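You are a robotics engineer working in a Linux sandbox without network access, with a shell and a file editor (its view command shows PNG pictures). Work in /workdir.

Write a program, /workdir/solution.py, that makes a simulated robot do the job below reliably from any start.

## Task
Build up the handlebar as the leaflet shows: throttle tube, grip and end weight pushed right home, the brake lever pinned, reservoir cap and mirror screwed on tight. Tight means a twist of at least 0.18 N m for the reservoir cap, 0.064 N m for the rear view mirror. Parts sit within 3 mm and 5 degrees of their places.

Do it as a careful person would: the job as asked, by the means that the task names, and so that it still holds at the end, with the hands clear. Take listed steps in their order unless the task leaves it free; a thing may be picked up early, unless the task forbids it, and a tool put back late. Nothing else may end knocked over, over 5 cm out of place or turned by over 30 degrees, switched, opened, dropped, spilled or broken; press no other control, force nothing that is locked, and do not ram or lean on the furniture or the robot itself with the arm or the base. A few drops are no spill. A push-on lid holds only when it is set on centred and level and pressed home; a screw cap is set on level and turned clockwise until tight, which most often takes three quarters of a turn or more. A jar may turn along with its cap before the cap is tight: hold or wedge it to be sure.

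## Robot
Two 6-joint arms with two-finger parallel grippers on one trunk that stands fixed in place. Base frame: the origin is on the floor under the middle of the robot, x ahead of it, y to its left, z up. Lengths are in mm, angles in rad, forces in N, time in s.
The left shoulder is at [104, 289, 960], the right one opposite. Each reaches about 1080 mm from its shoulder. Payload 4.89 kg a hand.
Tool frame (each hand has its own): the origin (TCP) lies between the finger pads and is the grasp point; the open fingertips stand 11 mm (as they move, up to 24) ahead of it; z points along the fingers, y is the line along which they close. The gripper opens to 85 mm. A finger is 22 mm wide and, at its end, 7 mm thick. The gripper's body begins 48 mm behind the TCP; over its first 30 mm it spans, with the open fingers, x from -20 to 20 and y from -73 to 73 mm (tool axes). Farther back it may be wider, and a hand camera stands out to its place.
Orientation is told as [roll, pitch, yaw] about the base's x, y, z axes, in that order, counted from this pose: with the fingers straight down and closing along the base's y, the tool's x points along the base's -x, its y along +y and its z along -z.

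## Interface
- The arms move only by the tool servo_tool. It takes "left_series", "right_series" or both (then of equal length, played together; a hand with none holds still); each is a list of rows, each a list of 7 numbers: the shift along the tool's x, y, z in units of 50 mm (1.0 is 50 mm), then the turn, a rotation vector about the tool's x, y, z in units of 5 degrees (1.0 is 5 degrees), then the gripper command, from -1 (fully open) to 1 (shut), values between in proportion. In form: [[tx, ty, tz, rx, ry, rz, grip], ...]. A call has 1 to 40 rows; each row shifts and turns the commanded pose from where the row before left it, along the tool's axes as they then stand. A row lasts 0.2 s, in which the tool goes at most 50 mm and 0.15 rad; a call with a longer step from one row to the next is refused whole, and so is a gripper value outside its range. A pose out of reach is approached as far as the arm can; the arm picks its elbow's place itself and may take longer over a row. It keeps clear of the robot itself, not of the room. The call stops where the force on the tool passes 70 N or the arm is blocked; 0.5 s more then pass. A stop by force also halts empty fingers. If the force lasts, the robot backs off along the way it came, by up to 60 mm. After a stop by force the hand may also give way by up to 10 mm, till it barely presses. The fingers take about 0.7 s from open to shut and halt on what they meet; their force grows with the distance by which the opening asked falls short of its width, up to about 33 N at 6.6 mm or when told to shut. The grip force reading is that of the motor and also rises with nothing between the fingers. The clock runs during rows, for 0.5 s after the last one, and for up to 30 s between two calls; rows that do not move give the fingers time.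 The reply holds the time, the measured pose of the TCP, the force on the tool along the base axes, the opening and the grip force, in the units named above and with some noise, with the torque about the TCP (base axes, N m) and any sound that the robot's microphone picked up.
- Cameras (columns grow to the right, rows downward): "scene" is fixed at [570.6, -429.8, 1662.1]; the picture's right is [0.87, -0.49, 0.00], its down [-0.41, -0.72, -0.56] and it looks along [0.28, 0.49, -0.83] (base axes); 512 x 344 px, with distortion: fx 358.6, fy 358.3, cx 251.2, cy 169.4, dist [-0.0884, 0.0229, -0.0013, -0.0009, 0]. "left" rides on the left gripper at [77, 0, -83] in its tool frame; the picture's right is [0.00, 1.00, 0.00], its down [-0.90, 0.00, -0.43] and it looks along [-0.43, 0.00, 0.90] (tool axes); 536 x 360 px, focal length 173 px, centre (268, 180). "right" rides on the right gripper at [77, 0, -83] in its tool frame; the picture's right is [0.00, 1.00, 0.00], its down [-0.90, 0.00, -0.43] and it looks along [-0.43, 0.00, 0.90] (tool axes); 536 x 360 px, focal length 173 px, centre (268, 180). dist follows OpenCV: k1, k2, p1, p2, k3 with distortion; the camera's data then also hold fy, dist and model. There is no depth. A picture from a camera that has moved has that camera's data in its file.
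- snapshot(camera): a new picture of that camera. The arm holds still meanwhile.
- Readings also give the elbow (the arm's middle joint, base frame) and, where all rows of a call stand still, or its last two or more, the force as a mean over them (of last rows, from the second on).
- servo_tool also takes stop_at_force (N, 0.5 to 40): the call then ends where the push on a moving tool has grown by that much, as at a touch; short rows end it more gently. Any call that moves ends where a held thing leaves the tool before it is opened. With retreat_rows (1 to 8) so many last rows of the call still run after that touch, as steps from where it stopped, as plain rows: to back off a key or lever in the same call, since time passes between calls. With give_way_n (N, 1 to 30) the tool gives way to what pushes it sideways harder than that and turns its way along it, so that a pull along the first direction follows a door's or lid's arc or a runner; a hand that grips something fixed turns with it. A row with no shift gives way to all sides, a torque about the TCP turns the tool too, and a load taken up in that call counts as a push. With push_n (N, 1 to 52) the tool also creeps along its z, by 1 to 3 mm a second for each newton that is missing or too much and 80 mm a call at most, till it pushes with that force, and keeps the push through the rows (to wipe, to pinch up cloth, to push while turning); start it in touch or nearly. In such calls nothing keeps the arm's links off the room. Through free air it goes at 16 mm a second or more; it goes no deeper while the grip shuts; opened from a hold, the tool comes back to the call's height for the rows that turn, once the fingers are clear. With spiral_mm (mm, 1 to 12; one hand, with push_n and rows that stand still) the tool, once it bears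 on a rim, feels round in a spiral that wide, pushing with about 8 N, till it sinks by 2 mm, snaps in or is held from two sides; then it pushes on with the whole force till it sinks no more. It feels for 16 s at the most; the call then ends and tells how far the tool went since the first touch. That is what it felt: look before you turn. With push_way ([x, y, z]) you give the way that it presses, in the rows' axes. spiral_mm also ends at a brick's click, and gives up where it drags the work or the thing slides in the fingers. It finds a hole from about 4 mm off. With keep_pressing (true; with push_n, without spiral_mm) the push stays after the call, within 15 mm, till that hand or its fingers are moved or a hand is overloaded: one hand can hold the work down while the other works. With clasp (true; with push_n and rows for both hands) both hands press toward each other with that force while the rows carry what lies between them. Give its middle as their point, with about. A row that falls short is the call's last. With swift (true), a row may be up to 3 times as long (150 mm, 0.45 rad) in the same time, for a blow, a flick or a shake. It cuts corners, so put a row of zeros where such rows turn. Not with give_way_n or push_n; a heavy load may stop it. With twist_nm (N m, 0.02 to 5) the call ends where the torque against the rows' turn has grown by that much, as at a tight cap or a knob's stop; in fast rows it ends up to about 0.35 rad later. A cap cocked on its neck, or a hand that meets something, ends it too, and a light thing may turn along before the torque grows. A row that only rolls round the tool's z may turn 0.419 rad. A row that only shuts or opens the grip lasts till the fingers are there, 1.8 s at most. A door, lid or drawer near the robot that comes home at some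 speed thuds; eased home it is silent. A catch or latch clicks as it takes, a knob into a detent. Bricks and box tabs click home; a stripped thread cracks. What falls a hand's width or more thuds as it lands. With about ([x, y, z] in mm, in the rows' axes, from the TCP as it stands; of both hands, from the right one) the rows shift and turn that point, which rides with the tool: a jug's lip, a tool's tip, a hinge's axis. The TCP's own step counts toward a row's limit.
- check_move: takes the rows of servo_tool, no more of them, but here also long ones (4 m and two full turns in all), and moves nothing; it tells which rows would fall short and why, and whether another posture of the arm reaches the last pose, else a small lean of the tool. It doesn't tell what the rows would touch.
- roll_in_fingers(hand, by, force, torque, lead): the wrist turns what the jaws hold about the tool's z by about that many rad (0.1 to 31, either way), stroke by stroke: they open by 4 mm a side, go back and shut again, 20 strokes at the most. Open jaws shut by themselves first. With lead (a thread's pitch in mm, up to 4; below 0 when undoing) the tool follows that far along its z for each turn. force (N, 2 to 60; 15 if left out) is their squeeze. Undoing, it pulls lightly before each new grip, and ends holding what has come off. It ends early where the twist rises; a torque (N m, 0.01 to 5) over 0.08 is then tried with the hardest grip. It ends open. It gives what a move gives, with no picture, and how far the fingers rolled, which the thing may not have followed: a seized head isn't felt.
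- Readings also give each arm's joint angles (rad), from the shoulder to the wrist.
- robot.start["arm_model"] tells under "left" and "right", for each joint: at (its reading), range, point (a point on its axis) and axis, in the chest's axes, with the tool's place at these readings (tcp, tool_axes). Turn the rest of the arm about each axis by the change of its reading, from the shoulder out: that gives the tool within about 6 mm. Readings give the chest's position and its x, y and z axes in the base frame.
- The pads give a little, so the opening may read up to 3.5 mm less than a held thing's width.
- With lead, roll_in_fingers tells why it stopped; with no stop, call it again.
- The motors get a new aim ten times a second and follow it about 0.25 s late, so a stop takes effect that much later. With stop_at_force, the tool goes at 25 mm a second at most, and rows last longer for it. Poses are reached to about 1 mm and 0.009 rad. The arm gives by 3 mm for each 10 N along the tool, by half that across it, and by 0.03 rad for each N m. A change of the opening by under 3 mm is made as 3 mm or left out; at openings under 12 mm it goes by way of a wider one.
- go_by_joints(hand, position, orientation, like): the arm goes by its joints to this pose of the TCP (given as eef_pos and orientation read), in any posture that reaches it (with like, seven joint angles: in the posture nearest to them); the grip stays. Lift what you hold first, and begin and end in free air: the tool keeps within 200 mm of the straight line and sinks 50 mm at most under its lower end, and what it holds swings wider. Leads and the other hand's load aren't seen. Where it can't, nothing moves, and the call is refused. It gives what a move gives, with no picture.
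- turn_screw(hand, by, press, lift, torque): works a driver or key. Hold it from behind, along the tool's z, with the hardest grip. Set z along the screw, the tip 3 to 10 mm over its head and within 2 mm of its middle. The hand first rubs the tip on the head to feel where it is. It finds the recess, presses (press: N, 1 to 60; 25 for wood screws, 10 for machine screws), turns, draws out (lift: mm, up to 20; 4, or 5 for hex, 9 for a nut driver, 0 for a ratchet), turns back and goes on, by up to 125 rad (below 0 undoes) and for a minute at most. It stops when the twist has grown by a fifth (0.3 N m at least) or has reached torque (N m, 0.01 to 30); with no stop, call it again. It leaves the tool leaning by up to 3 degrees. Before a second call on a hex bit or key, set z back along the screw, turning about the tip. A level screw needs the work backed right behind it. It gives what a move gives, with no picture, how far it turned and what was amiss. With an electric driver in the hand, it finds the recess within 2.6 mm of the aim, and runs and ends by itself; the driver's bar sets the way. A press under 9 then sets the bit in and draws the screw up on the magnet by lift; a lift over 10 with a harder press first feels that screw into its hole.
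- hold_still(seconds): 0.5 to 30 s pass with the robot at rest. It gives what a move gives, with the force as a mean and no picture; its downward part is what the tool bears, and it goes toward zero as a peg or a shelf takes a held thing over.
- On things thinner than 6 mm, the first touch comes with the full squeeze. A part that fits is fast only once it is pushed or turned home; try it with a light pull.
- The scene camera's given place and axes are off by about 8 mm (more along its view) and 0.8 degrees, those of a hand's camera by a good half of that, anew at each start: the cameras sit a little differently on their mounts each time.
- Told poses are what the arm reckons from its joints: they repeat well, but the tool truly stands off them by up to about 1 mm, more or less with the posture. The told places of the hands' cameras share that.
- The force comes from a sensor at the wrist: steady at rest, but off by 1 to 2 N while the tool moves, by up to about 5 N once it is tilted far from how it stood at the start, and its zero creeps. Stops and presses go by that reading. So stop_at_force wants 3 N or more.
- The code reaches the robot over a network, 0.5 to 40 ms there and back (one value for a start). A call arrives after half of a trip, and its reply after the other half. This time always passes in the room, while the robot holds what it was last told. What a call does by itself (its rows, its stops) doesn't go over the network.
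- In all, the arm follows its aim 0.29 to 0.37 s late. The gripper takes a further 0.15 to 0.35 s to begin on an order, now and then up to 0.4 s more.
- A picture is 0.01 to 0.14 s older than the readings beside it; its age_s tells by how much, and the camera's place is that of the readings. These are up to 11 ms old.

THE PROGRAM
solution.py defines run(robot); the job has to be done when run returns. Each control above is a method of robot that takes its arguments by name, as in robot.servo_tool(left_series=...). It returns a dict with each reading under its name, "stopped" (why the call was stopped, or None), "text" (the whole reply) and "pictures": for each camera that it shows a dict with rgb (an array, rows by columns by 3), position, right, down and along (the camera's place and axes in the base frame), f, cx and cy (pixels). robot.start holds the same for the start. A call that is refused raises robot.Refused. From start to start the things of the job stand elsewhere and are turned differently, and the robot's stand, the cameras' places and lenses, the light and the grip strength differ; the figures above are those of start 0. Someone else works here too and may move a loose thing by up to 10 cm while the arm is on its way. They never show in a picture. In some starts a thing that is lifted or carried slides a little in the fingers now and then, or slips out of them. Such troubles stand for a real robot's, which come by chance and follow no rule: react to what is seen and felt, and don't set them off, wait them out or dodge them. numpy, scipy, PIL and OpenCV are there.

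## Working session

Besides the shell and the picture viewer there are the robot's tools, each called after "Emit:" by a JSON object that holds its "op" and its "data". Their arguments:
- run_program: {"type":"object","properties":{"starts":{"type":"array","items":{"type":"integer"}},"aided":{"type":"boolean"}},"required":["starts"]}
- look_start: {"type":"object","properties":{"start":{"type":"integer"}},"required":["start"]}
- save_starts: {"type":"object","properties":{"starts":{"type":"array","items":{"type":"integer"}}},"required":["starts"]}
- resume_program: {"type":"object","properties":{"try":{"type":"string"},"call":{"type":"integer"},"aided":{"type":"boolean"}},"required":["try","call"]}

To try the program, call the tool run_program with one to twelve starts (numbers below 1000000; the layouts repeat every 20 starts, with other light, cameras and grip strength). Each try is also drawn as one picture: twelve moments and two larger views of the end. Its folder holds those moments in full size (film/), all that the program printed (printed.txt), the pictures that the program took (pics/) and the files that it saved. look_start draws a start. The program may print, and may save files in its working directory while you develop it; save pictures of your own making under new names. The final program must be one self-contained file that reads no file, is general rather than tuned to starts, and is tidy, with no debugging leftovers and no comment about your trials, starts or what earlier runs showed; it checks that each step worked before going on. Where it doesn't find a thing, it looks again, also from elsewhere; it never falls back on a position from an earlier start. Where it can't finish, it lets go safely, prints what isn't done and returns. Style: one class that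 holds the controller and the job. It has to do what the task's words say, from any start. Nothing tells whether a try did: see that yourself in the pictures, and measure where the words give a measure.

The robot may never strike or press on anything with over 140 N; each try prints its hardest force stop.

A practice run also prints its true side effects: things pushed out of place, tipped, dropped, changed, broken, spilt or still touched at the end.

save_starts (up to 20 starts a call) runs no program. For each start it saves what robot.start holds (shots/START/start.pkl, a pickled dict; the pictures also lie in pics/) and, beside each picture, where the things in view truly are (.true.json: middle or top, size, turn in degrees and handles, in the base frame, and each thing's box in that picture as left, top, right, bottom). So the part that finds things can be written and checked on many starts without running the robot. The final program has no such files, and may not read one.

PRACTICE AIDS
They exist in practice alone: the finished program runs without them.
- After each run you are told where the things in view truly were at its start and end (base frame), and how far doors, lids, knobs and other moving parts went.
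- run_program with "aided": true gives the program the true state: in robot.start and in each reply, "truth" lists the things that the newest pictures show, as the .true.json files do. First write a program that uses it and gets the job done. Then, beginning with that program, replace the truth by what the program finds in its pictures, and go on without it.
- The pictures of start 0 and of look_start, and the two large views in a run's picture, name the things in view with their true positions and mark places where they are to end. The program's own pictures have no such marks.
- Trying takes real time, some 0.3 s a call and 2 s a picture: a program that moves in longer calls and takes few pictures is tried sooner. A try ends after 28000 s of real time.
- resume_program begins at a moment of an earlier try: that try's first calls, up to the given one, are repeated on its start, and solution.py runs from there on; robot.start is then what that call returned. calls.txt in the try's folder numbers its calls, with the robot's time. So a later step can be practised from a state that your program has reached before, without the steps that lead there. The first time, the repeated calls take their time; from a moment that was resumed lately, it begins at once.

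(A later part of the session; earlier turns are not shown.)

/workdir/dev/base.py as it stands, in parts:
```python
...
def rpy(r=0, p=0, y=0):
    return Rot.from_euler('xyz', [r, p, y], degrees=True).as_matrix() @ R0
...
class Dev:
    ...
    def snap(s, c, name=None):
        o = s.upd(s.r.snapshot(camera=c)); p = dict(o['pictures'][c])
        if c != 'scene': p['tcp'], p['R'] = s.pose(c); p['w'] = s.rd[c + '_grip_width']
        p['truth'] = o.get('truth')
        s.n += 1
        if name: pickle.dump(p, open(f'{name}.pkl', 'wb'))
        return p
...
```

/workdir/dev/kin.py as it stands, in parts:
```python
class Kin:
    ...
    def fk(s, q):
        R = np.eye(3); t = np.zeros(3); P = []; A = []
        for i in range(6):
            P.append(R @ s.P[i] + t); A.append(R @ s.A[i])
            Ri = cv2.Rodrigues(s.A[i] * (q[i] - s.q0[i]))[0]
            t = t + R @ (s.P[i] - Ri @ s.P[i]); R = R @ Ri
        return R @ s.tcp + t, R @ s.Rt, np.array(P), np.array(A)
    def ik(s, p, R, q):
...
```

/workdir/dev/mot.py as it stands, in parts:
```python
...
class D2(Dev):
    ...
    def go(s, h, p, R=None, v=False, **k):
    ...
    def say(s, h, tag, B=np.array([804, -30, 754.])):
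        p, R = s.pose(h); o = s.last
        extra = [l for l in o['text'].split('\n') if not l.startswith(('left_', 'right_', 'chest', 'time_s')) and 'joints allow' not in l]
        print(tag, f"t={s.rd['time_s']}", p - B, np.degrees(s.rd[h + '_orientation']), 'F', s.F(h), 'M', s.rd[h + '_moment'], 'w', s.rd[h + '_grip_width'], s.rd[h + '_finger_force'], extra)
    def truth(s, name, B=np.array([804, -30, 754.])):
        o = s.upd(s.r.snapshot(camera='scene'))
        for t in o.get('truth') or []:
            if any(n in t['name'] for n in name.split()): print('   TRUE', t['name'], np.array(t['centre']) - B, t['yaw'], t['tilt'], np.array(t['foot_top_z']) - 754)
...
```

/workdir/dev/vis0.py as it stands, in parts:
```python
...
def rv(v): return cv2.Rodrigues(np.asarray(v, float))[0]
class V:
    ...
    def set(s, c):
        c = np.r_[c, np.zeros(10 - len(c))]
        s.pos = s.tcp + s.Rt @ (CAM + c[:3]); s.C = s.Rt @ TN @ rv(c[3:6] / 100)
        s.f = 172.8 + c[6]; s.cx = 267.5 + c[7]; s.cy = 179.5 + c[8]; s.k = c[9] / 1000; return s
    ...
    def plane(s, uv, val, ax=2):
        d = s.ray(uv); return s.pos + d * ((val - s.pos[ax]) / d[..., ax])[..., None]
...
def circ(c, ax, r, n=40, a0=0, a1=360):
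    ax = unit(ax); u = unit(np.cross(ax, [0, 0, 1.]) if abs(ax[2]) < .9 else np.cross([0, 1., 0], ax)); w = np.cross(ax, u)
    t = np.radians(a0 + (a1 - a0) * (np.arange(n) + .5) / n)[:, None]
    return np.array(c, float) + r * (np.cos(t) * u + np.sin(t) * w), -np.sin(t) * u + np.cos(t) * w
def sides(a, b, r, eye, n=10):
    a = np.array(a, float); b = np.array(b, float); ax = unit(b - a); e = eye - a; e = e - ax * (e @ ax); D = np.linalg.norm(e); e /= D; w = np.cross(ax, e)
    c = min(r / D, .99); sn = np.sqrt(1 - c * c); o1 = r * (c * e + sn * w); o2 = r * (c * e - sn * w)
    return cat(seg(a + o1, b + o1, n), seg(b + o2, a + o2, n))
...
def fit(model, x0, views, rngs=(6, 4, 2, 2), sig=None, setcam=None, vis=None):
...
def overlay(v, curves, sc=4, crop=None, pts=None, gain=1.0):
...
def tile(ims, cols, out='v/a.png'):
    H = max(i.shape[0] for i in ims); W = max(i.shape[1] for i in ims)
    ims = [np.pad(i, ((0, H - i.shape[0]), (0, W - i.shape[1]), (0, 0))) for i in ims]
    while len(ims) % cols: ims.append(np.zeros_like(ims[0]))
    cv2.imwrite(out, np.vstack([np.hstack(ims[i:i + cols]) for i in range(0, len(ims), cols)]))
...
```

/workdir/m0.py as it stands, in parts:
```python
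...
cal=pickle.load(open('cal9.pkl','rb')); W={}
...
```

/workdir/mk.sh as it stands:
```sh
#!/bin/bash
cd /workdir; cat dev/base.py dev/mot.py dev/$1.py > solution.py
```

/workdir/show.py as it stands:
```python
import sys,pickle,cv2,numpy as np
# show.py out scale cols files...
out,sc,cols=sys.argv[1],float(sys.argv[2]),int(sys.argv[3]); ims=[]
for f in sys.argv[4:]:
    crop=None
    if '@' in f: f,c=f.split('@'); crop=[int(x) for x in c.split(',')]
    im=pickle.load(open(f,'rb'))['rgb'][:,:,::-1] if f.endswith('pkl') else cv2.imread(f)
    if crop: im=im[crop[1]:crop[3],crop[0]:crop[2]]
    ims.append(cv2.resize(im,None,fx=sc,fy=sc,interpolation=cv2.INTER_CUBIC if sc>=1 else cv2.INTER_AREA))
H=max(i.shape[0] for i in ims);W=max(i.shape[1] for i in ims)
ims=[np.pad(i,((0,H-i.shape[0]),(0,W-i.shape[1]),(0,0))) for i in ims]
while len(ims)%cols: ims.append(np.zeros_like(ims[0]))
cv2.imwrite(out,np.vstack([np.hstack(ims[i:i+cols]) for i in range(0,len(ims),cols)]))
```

Emit:
{"op": "resume_program", "data": {"try": "007_start9", "call": 24, "aided": true}}

```text
start 9: the program ran to its end; ended at 88 s after 48 calls; force stops 0; side effects: bar stub is still touched; bar grip is still touched; picture: runs/009_start9/film.png
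truly, at the start (base frame, mm): throttle tube middle [709.0, -288.0, 782.0], turned -39.0 degrees; rubber grip middle [709.0, 200.0, 786.0], turned -119.0 degrees; bar end weight middle [689.0, -126.0, 776.0], turned -93.0 degrees; brake lever middle [911.0, -265.0, 770.0], turned -90.0 degrees; pivot pin middle [974.0, -115.0, 756.0], turned -118.0 degrees; rubber diaphragm middle [777.0, 249.0, 760.0], turned -164.0 degrees; diaphragm plate middle [813.0, 320.0, 759.0], turned 178.0 degrees; reservoir cap middle [869.0, 195.0, 763.0], turned -90.0 degrees; rear view mirror middle [929.0, 265.0, 835.0], turned -90.0 degrees
truly, at the end (base frame, mm): throttle tube middle [804.0, -83.0, 834.0], turned 73.0 degrees; rubber grip middle [804.0, -195.0, 819.0], turned 51.0 degrees; bar end weight middle [689.0, -126.0, 776.0], turned -96.0 degrees; brake lever middle [911.0, -265.0, 770.0], turned -90.0 degrees; pivot pin middle [974.0, -115.0, 756.0], turned -118.0 degrees; rubber diaphragm middle [777.0, 249.0, 760.0], turned -164.0 degrees; diaphragm plate middle [813.0, 320.0, 759.0], turned 178.0 degrees; rear view mirror middle [929.0, 265.0, 835.0], turned -90.0 degrees; handlebar middle [819.0, -4.0, 812.0], turned -90.0 degrees; handlebar board middle [804.0, -30.0, 761.0], turned -90.0 degrees; handlebar leaflet middle [1142.0, 18.0, 873.0], turned -79.0 degrees
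76.5 [  -0.4 -169.5   88.2] [  0.11  -0.11 -90.01] F [ 0.1 -2.6 -0.6] M [-0.01, -0.05, -0.02] w 29.7 5.8 []
   TRUE rubber grip [  -1. -174.   73.] 29.0 96 [ 42. 104.]
slide t=78.9 [  -0.1 -164.4   88. ] [  0.     0.17 -90.07] F [ 0.2 -0.3 -0.1] M [0.04, -0.01, 0.0] w 29.2 0.3 []
   TRUE rubber grip [   0. -173.   66.] 44.0 101 [ 30. 103.]
slide t=80.4 [   0.4 -160.8   87.3] [  0.     0.   -90.13] F [-0.2 -0.5  0.5] M [0.07, -0.05, 0.0] w 34.0 24.7 ["stopped in row 5 (right hand): the force on the tool changed by as much as was asked; the commanded pose now lies on the row's line, as far along as the tool got"]
   TRUE rubber grip [   0. -171.   64.] 52.0 105 [ 24. 104.]
slide t=82.2 [   0.7 -155.8   88.5] [  0.    -0.52 -90.07] F [ 0.  -1.1  0.2] M [-0.13, -0.02, -0.02] w 34.0 23.2 ["stopped in row 6 (right hand): the force on the tool changed by as much as was asked; the commanded pose now lies on the row's line, as far along as the tool got"]
   TRUE rubber grip [   1. -165.   65.] 51.0 104 [ 25. 105.]
slide t=83.5 [   0.6 -155.7   88.5] [  0.    -0.4  -90.18] F [ 0.3 -2.1  0.4] M [-0.2, -0.03, -0.03] w 34.0 23.9 ["stopped in row 4 (right hand): the force on the tool changed by as much as was asked; the commanded pose now lies on the row's line, as far along as the tool got"]
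   TRUE rubber grip [   1. -165.   65.] 51.0 104 [ 25. 105.]
slide t=84.8 [   0.2 -155.6   88.2] [  0.    -0.29 -90.41] F [ 0.9 -2.2  0. ] M [-0.14, 0.03, -0.11] w 34.0 23.3 ["stopped in row 4 (right hand): the force on the tool changed by as much as was asked; the commanded pose now lies on the row's line, as far along as the tool got"]
   TRUE rubber grip [   0. -165.   65.] 51.0 105 [ 25. 105.]
slide t=86.2 [   0.6 -155.7   88.3] [  0.    -0.29 -90.07] F [ 0.4 -1.9  0.2] M [-0.15, 0.03, -0.03] w 34.0 23.3 ["stopped in row 4 (right hand): the force on the tool changed by as much as was asked; the commanded pose now lies on the row's line, as far along as the tool got"]
   TRUE rubber grip [   0. -165.   65.] 51.0 105 [ 25. 105.]
slide t=87.5 [   0.  -155.6   88.2] [  0.    -0.17 -90.3 ] F [ 1.3 -1.2  0.1] M [-0.18, 0.06, -0.13] w 34.0 23.4 ["stopped in row 4 (right hand): the force on the tool changed by as much as was asked; the commanded pose now lies on the row's line, as far along as the tool got"]
   TRUE rubber grip [   0. -165.   65.] 51.0 105 [ 25. 105.]
hold t=87.5 [ -0.2 156.9  97.1] [  0.23   0.   -90.13] F [-1.  -0.1  0.5] M [0.07, -0.37, -0.01] w 34.0 38.7 ['taken']
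```

```bash
cd /workdir; D=runs/009_start9; head -22 $D/printed.txt;  python3 show.py v/a.png 1.5 2 $D/g{2,3}.pkl
```

```text
grip right 55 54.7 0.1 [0.1 0.1 0.2] 34.1
grip right 40 40.0 0.0 [ 0.4 -0.1  0.5] 37.6
grip right 31 31.3 0.0 [0.6 0.1 0.6] 38.9
grip right 28 28.3 0.3 [0.7 0.3 1.1] 40.5
grip right 25 23.9 2.8 [0.7 0.1 1.6] 41.8
grip right 22 22.1 3.7 [0.  0.  2.8] 43.1
grip right 19 20.5 6.7 [ 0.1 -0.1  2.5] 45.3
grip right 16 18.9 10.5 [0.9 0.4 2.1] 47.3
grip right 13 17.2 20.4 [1.2 0.5 2.9] 49.3
grip right 45 45.3 0.0 [ 0.2  0.  -0.1] 50.6
grip right 29 28.1 0.9 [-0.3  0.3  0.7] 52.0
lifted t=54.3 [-95.5 230.9 151.6] [  0.06  -0.23 -89.61] F [ 0.  -0.1 -0.6] M [0.02, 0.0, -0.01] w 28.1 0.8 []
   TRUE rubber grip [-96. 231. 142.] -4.0 90 [117. 167.]
carried t=59.4 [ -95.7 -200.5  150.2] [  0.23   0.   -90.01] F [ 0.1  0.4 -0.7] M [-0.05, 0.03, 0.0] w 28.1 1.3 []
   TRUE rubber grip [ -96. -200.  140.] -2.0 90 [116. 165.]
grip left 50 50.4 0.1 [-0.1  0.1  0.4] 64.1
grip left 0 34.0 38.5 [ 0.6 -0.1  0.4] 69.2
hold t=69.2 [ -0.2 156.7  97.3] [  0.23   0.   -90.01] F [ 0.6 -0.1  0.4] M [0.02, -0.25, -0.02] w 34.0 38.5 []
pre t=72.9 [  -1.  -184.    87.9] [  0.11  -0.11 -90.01] F [ 0.  -0.1 -0.2] M [0.01, 0.0, 0.0] w 28.1 0.6 []
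   TRUE rubber grip [  -1. -184.   78.] -3.0 90 [ 54. 103.]
slide t=74.2 [   0.3 -178.3   87.4] [ -0.4    0.4  -90.01] F [-0.3 -0.4 -0.2] M [0.07, -0.05, 0.0] w 28.1 1.3 []
   TRUE rubber grip [   0. -178.   78.] 2.0 90 [ 54. 102.]
```

View /workdir/v/a.png

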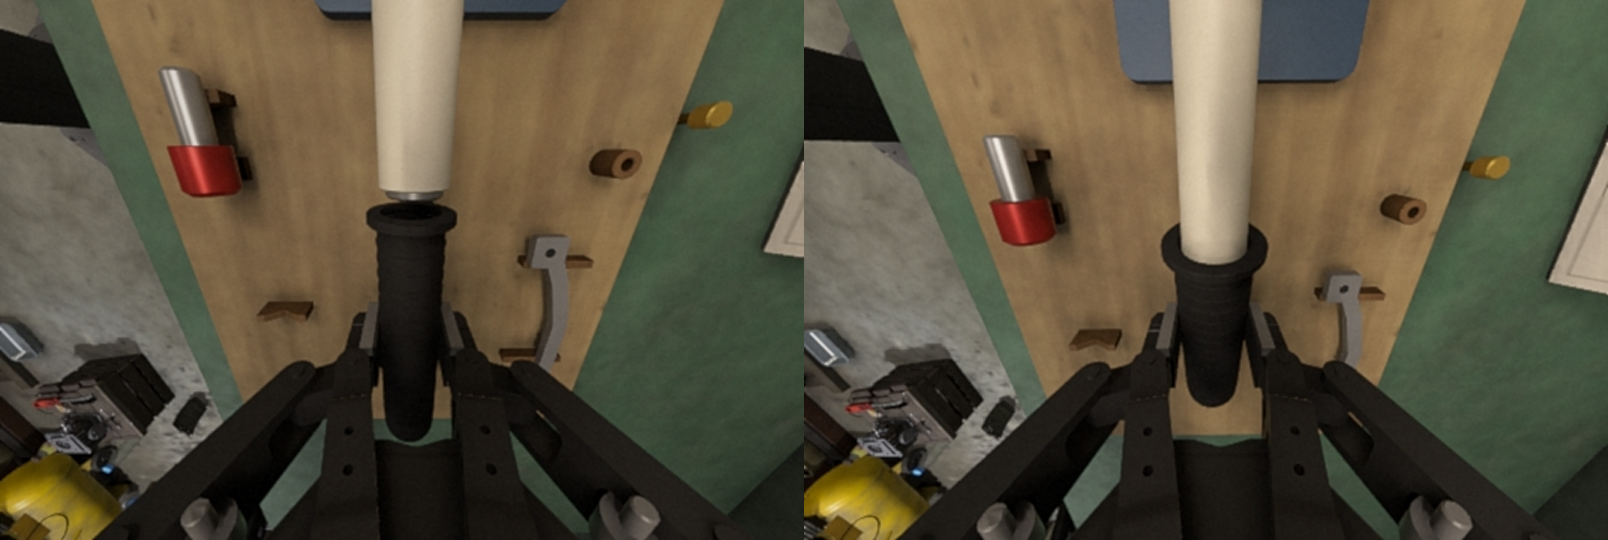

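```bash
cd /workdir; cat runs/009_start9/calls.txt | tr '\n' ';' | cut -c 400-1700
cat > dev/e7.py <<'E'
def run(robot):
    d = D2(robot); B = np.array([804, -30, 754.]); h = 'right'; R = rpy(0, 0, -90); L = 'left'
    d.grip[h] = 1 - 2 * 29 / 85
    z = 89.7
    d.go(h, B + [0, -190, z], R); d.go(h, B + [0, -184, z], R); d.say(h, 'pre'); d.truth('grip')
    for y in [-180, -177, -175, -173, -171, -169, -165, -160, -150, -130, -110, -90, -70, -55]:
        d.go(h, B + [0, y, z], R, step=2, stop_at_force=25); d.say(h, 'slide'); d.truth('grip')
        if d.last['stopped']: break
    d.snap(h, 'g3'); d.say(L, 'hold')
E
./mk.sh e7
```

```text
28.0 s snapshot;22 28.0 s snapshot;23 29.8 s servo_tool;24 30.9 s servo_tool;25 33.1 s servo_tool;26 34.1 s servo_tool;27 35.4 s servo_tool;28 36.3 s servo_tool;29 37.6 s servo_tool;30 38.9 s servo_tool;31 40.5 s servo_tool;32 41.8 s servo_tool;33 43.1 s servo_tool;34 45.3 s servo_tool;35 47.3 s servo_tool;36 49.3 s servo_tool;37 50.6 s servo_tool;38 52.0 s servo_tool;39 54.3 s servo_tool;40 54.3 s snapshot;41 59.4 s servo_tool;42 59.5 s snapshot;43 62.6 s servo_tool;44 64.1 s servo_tool;45 65.4 s servo_tool;46 67.0 s servo_tool;47 69.2 s servo_tool;48 71.6 s servo_tool;49 72.9 s servo_tool;50 72.9 s snapshot;51 72.9 s snapshot;52 74.2 s servo_tool;53 74.3 s snapshot;54 75.4 s servo_tool;55 75.4 s snapshot;56 76.5 s servo_tool;57 76.6 s snapshot;58 78.9 s servo_tool;59 78.9 s snapshot;60 80.4 s servo_tool;61 80.5 s snapshot;62 82.2 s servo_tool;63 82.2 s snapshot;64 83.5 s servo_tool;65 83.5 s snapshot;66 84.8 s servo_tool;67 84.9 s snapshot;68 86.2 s servo_tool;69 86.2 s snapshot;70 87.5 s servo_tool;71 87.5 s snapshot;72 87.5 s snapshot;
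```

Emit:
{"op": "resume_program", "data": {"try": "009_start9", "call": 49, "aided": true}}

```text
start 9: the program ran to its end; ended at 97 s after 32 calls; force stops 0; side effects: bar stub is still touched; bar grip is still touched; picture: runs/010_start9/film.png
truly, at the start (base frame, mm): throttle tube middle [709.0, -288.0, 782.0], turned -39.0 degrees; rubber grip middle [709.0, 200.0, 786.0], turned -119.0 degrees; bar end weight middle [689.0, -126.0, 776.0], turned -93.0 degrees; brake lever middle [911.0, -265.0, 770.0], turned -90.0 degrees; pivot pin middle [974.0, -115.0, 756.0], turned -118.0 degrees; rubber diaphragm middle [777.0, 249.0, 760.0], turned -164.0 degrees; diaphragm plate middle [813.0, 320.0, 759.0], turned 178.0 degrees; reservoir cap middle [869.0, 195.0, 763.0], turned -90.0 degrees; rear view mirror middle [929.0, 265.0, 835.0], turned -90.0 degrees
truly, at the end (base frame, mm): throttle tube middle [805.0, -78.0, 833.0], turned 76.0 degrees; rubber grip middle [805.0, -193.0, 793.0], turned 47.0 degrees; bar end weight middle [689.0, -126.0, 776.0], turned -97.0 degrees; brake lever middle [911.0, -265.0, 770.0], turned -90.0 degrees; pivot pin middle [974.0, -115.0, 756.0], turned -118.0 degrees; rubber diaphragm middle [777.0, 249.0, 760.0], turned -164.0 degrees; diaphragm plate middle [813.0, 320.0, 759.0], turned 178.0 degrees; rear view mirror middle [929.0, 265.0, 835.0], turned -90.0 degrees; handlebar middle [820.0, 1.0, 812.0], turned -90.0 degrees; handlebar board middle [804.0, -30.0, 761.0], turned -90.0 degrees; handlebar leaflet middle [1142.0, 18.0, 873.0], turned -79.0 degrees
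bber grip [   0. -175.   74.] 22.0 94 [ 44. 104.]
slide t=81.4 [   0.3 -169.7   89.6] [ -0.17   0.11 -90.01] F [-0.3 -2.4 -0.4] M [-0.04, -0.02, 0.01] w 28.8 3.3 []
   TRUE rubber grip [   0. -174.   73.] 30.0 96 [ 41. 105.]
slide t=82.7 [  -0.1 -167.5   89.3] [  0.23  -0.29 -90.13] F [ 0.1 -9.1  0.5] M [-0.14, -0.04, 0.03] w 30.4 10.2 []
   TRUE rubber grip [   0. -173.   72.] 30.0 96 [ 40. 105.]
slide t=84.0 [  -1.1 -156.1   90.4] [  0.23   0.11 -89.78] F [-0.5  0.2 -0.2] M [-0.02, -0.07, 0.02] w 28.8 0.1 ['stopped in row 4 (right hand): the held thing left the tool; the commanded pose is now the measured one']
   TRUE rubber grip [  -3. -167.   41.] 52.0 115 [-10.  91.]
slide t=85.5 [   0.4 -150.5   89.3] [  0.23   0.29 -89.78] F [-0.1  0.4  0.1] M [-0.06, -0.02, 0.0] w 28.8 0.1 []
   TRUE rubber grip [  -2. -167.   40.] 55.0 115 [-9. 90.]
slide t=88.5 [  -0.3 -133.8   90.7] [ -0.57  -0.97 -90.3 ] F [ -3.2 -11.8   4.9] M [-0.17, 0.11, 0.06] w 30.4 4.0 []
   TRUE rubber grip [  -2. -167.   40.] 50.0 115 [-10.  90.]
slide t=90.7 [   0.4 -130.9   90. ] [ -0.52  -1.66 -90.07] F [-1.  -3.6  1.2] M [0.04, -0.05, 0.01] w 30.8 6.4 ["stopped in row 8 (right hand): the force on the tool changed by as much as was asked; the commanded pose now lies on the row's line, as far along as the tool got"]
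   TRUE rubber grip [   0. -165.   40.] 49.0 114 [-10.  89.]
slide t=92.8 [   1.1 -129.8   89.5] [ -0.8   -1.89 -90.3 ] F [ 0.5 -1.2 -0.6] M [-0.03, -0.05, 0.01] w 30.4 5.1 ["stopped in row 8 (right hand): the force on the tool changed by as much as was asked; the commanded pose now lies on the row's line, as far along as the tool got"]
   TRUE rubber grip [   0. -164.   39.] 48.0 114 [-10.  89.]
slide t=94.9 [   1.  -129.7   89.3] [ -0.4   -1.43 -90.18] F [-1.  -4.3  0.1] M [-0.08, -0.11, 0.05] w 29.9 3.7 ["stopped in row 8 (right hand): the force on the tool changed by as much as was asked; the commanded pose now lies on the row's line, as far along as the tool got"]
   TRUE rubber grip [   1. -164.   39.] 47.0 113 [-10.  89.]
slide t=97.0 [   0.8 -128.7   89.2] [ -0.29  -1.09 -90.41] F [ 0.3 -0.8 -0.1] M [0.08, 0.03, 0.01] w 29.9 3.5 ["stopped in row 7 (right hand): the force on the tool changed by as much as was asked; the commanded pose now lies on the row's line, as far along as the tool got"]
   TRUE rubber grip [   1. -163.   39.] 47.0 113 [-10.  88.]
hold t=97.0 [ -0.1 161.1  97. ] [  0.23   0.4  -89.9 ] F [0.  1.8 0.3] M [0.07, -0.2, 0.02] w 34.0 38.9 ['taken']
```

```bash
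cd /workdir; D=runs/010_start9; head -16 $D/printed.txt | cut -c1-170
```

```text
pre t=74.7 [   0.2 -183.4   89.8] [  0.11  -0.11 -90.01] F [ 0.1  0.4 -0.4] M [-0.06, 0.01, 0.0] w 28.1 0.9 []
   TRUE rubber grip [   0. -183.   80.] -3.0 90 [ 55. 105.]
slide t=75.9 [   0.3 -180.1   89.5] [  0.11  -0.11 -90.01] F [ 0.  -0.1 -0.7] M [0.02, -0.02, 0.01] w 28.1 0.8 []
   TRUE rubber grip [   0. -180.   80.] -3.0 90 [ 55. 105.]
slide t=77.0 [  -0.6 -177.5   89.7] [  0.11  -0.11 -90.01] F [ 0.1 -0.5 -0.3] M [0.08, 0.0, 0.0] w 28.1 1.0 []
   TRUE rubber grip [  -1. -177.   80.] -3.0 90 [ 55. 105.]
slide t=78.2 [   0.4 -175.1   90.1] [ -0.29   0.29 -90.01] F [ 0.1 -0.7 -0.4] M [0.08, -0.01, 0.0] w 28.1 1.1 []
   TRUE rubber grip [   0. -175.   80.] 0.0 90 [ 56. 105.]
slide t=79.3 [  -0.1 -172.7   89.4] [  0.29   0.23 -90.01] F [-0.3 -1.  -0.4] M [-0.01, -0.02, 0.01] w 28.1 0.8 []
   TRUE rubber grip [   0. -175.   76.] 13.0 92 [ 48. 104.]
slide t=80.2 [   0.1 -171.1   89.7] [ -0.23  -0.4  -90.01] F [ 0.4 -1.4 -0.6] M [-0.01, 0.04, -0.02] w 28.1 0.9 []
   TRUE rubber grip [   0. -175.   74.] 22.0 94 [ 44. 104.]
slide t=81.4 [   0.3 -169.7   89.6] [ -0.17   0.11 -90.01] F [-0.3 -2.4 -0.4] M [-0.04, -0.02, 0.01] w 28.8 3.3 []
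   TRUE rubber grip [   0. -174.   73.] 30.0 96 [ 41. 105.]
slide t=82.7 [  -0.1 -167.5   89.3] [  0.23  -0.29 -90.13] F [ 0.1 -9.1  0.5] M [-0.14, -0.04, 0.03] w 30.4 10.2 []
   TRUE rubber grip [   0. -173.   72.] 30.0 96 [ 40. 105.]
```

```bash
cd /workdir; cat > t7.py <<'E'
exec(open('m0.py').read()); exec(open('dev/kin.py').read())
print('bench edge',W['t0'].plane(np.array([268,23.]),-14)+[804,-30,754])
st=pickle.load(open('shots/9/start.pkl','rb'))
k=Kin(st,'right')
for y0 in [-130,-30,70,170]:
  for yaw in [-90,90]:
    q=k.q0
    for phi in [0,20,40,60,70,80,85,90]:
        R=rv([0,-np.radians(phi),0])@rpy(0,0,yaw)
        q,ok=k.ik(np.array([804,y0-184,834.])-8*R[:,2],R,q); P=k.fk(q)[2]
        if phi in(0,70,80,90) and yaw==-90: print(y0,yaw,phi,ok,q,'elbow',P[2],'J4',P[3],P[4])
# sizes of tube and grip mouth
def L(n,hand='right'):
    v=V(pickle.load(open(f'runs/{n}.pkl','rb')),'tcp'); v.tcp=v.tcp-cal[hand][6:9]; return v.set(cal[hand][:6])
def m(x,v):
    return [(*sides([x[0],-310,x[1]],[x[0],-215,x[1]],x[2],v.pos,30),None,4)]
print('tube',fit(m,[-95,28,13.5],[W['t0'],W['w0'],W['h4'],W['w85'],W['h1']],(4,2,2))[:2])
def m(x,v):
    return [(*sides([x[0],-115,x[1]],[x[0],-20,x[1]],x[2],v.pos,30),None,4)]
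print('bar',fit(m,[0,80,11],[W['h0'],W['h1'],W['h2'],W['h3'],W['f0'],W['top1'],W['h6']],(4,2,2))[:2])
def m(x,v):
    return [(*sides([x[0],180,x[1]],[x[0],270,x[1]],x[2],v.pos,30),None,4)]
print('grip',fit(m,[-95,32,17],[W['h0'],W['g0'],W['d0'],W['h5'],W['top1'],W['h6']],(4,2,2))[:2])
v=L('008_start9/gw42'); v2=L('009_start9/g3')
C=[circ([-95,289.5,32],[0,1,0],r)[0] for r in (14,22)]; C2=[circ([-95,170.5,32],[0,1,0],r,24)[0] for r in (14,17.3)]
C3=[circ([-95,-195.5,28],[0,1,0],r,24)[0] for r in (11.5,17)]
tile([overlay(v,C,7,(215,110,335,180),gain=.4),overlay(W['top1'],C2,7,(330,35,450,105),gain=.4),overlay(W['f0'],C2,7,(330,50,450,120),gain=.4),overlay(W['h0'],C3,7,(0,30,120,100),gain=.8)],2)
E
python3 t7.py
```

```text
bench edge [ 594.92 -262.11  740.  ]
-130 -90 0 True [-0.04  0.76  1.3   2.06  1.57  1.53] elbow [ 353.04 -424.11 1267.54] J4 [ 699.26 -437.16 1084.01] [ 704.04 -310.23 1084.01]
-130 -90 70 True [-0.05  0.97  1.87  4.06  1.52  1.55] elbow [ 410.58 -432.43 1199.59] J4 [ 527.87 -438.92  825.52] [ 534.86 -312.1   825.53]
-130 -90 80 True [-0.06  1.08  1.8   4.28  1.52  1.56] elbow [ 435.3  -434.26 1158.5 ] J4 [ 533.27 -439.82  778.9 ] [ 540.42 -313.01  778.91]
-130 -90 90 True [-0.06  1.2   1.71  4.48  1.51  1.57] elbow [ 455.15 -435.56 1115.15] J4 [ 546.78 -440.8   733.97] [ 553.99 -313.98  733.97]
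-30 -90 0 True [0.1  0.81 1.21 2.02 1.57 1.67] elbow [ 364.74 -383.76 1253.73] J4 [ 716.57 -349.98 1084.01] [ 704.42 -223.55 1084.01]
-30 -90 70 True [0.14 1.   1.78 3.99 1.7  1.62] elbow [ 411.97 -364.04 1191.16] J4 [ 552.39 -344.54  825.61] [ 534.89 -218.74  825.61]
-30 -90 80 True [0.14 1.11 1.71 4.21 1.71 1.6 ] elbow [ 434.79 -359.72 1150.63] J4 [ 558.29 -342.21  778.93] [ 540.42 -216.45  778.93]
-30 -90 90 True [0.14 1.22 1.61 4.4  1.71 1.57] elbow [ 453.37 -356.67 1107.28] J4 [ 571.99 -339.72  733.97] [ 553.99 -213.98  733.97]
70 -90 0 True [0.22 0.89 1.06 1.95 1.57 1.79] elbow [ 379.15 -340.5  1228.83] J4 [ 734.49 -259.98 1084.01] [ 706.42 -136.1  1084.01]
70 -90 70 True [0.31 1.04 1.63 3.88 1.86 1.68] elbow [ 405.76 -300.47 1175.86] J4 [ 574.26 -245.83  826.07] [ 535.06 -125.01  826.08]
70 -90 80 True [0.32 1.15 1.57 4.1  1.89 1.63] elbow [ 425.01 -291.73 1135.34] J4 [ 580.38 -240.3   779.06] [ 540.45 -119.73  779.06]
70 -90 90 True [0.32 1.26 1.46 4.29 1.89 1.57] elbow [ 440.96 -285.55 1091.23] J4 [ 594.18 -234.48  733.97] [ 553.99 -113.99  733.97]
170 -90 0 True [0.34 1.01 0.83 1.84 1.57 1.91] elbow [ 395.72 -293.51 1187.44] J4 [ 752.16 -167.13 1084.01] [ 709.71  -47.41 1084.01]
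170 -90 70 True [0.47 1.1  1.44 3.73 2.01 1.74] elbow [ 395.64 -243.33 1151.23] J4 [ 592.41 -144.41  826.86] [535.35 -30.94 826.86]
170 -90 80 True [0.47 1.21 1.36 3.95 2.04 1.66] elbow [ 410.47 -232.29 1109.56] J4 [ 598.46 -135.87  779.28] [540.49 -22.86 779.29]
170 -90 90 True [0.48 1.33 1.24 4.14 2.05 1.57] elbow [ 422.85 -224.65 1063.01] J4 [ 612.28 -126.84  733.97] [553.99 -13.99 733.97]
tube (array([-94.89,  27.77,  13.31]), array([0.04, 0.05, 0.02]))
bar (array([ 0.03, 80.3 , 10.94]), array([0.02, 0.03, 0.01]))
grip (array([-94.8 ,  32.25,  17.59]), array([0.03, 0.09, 0.03]))
```

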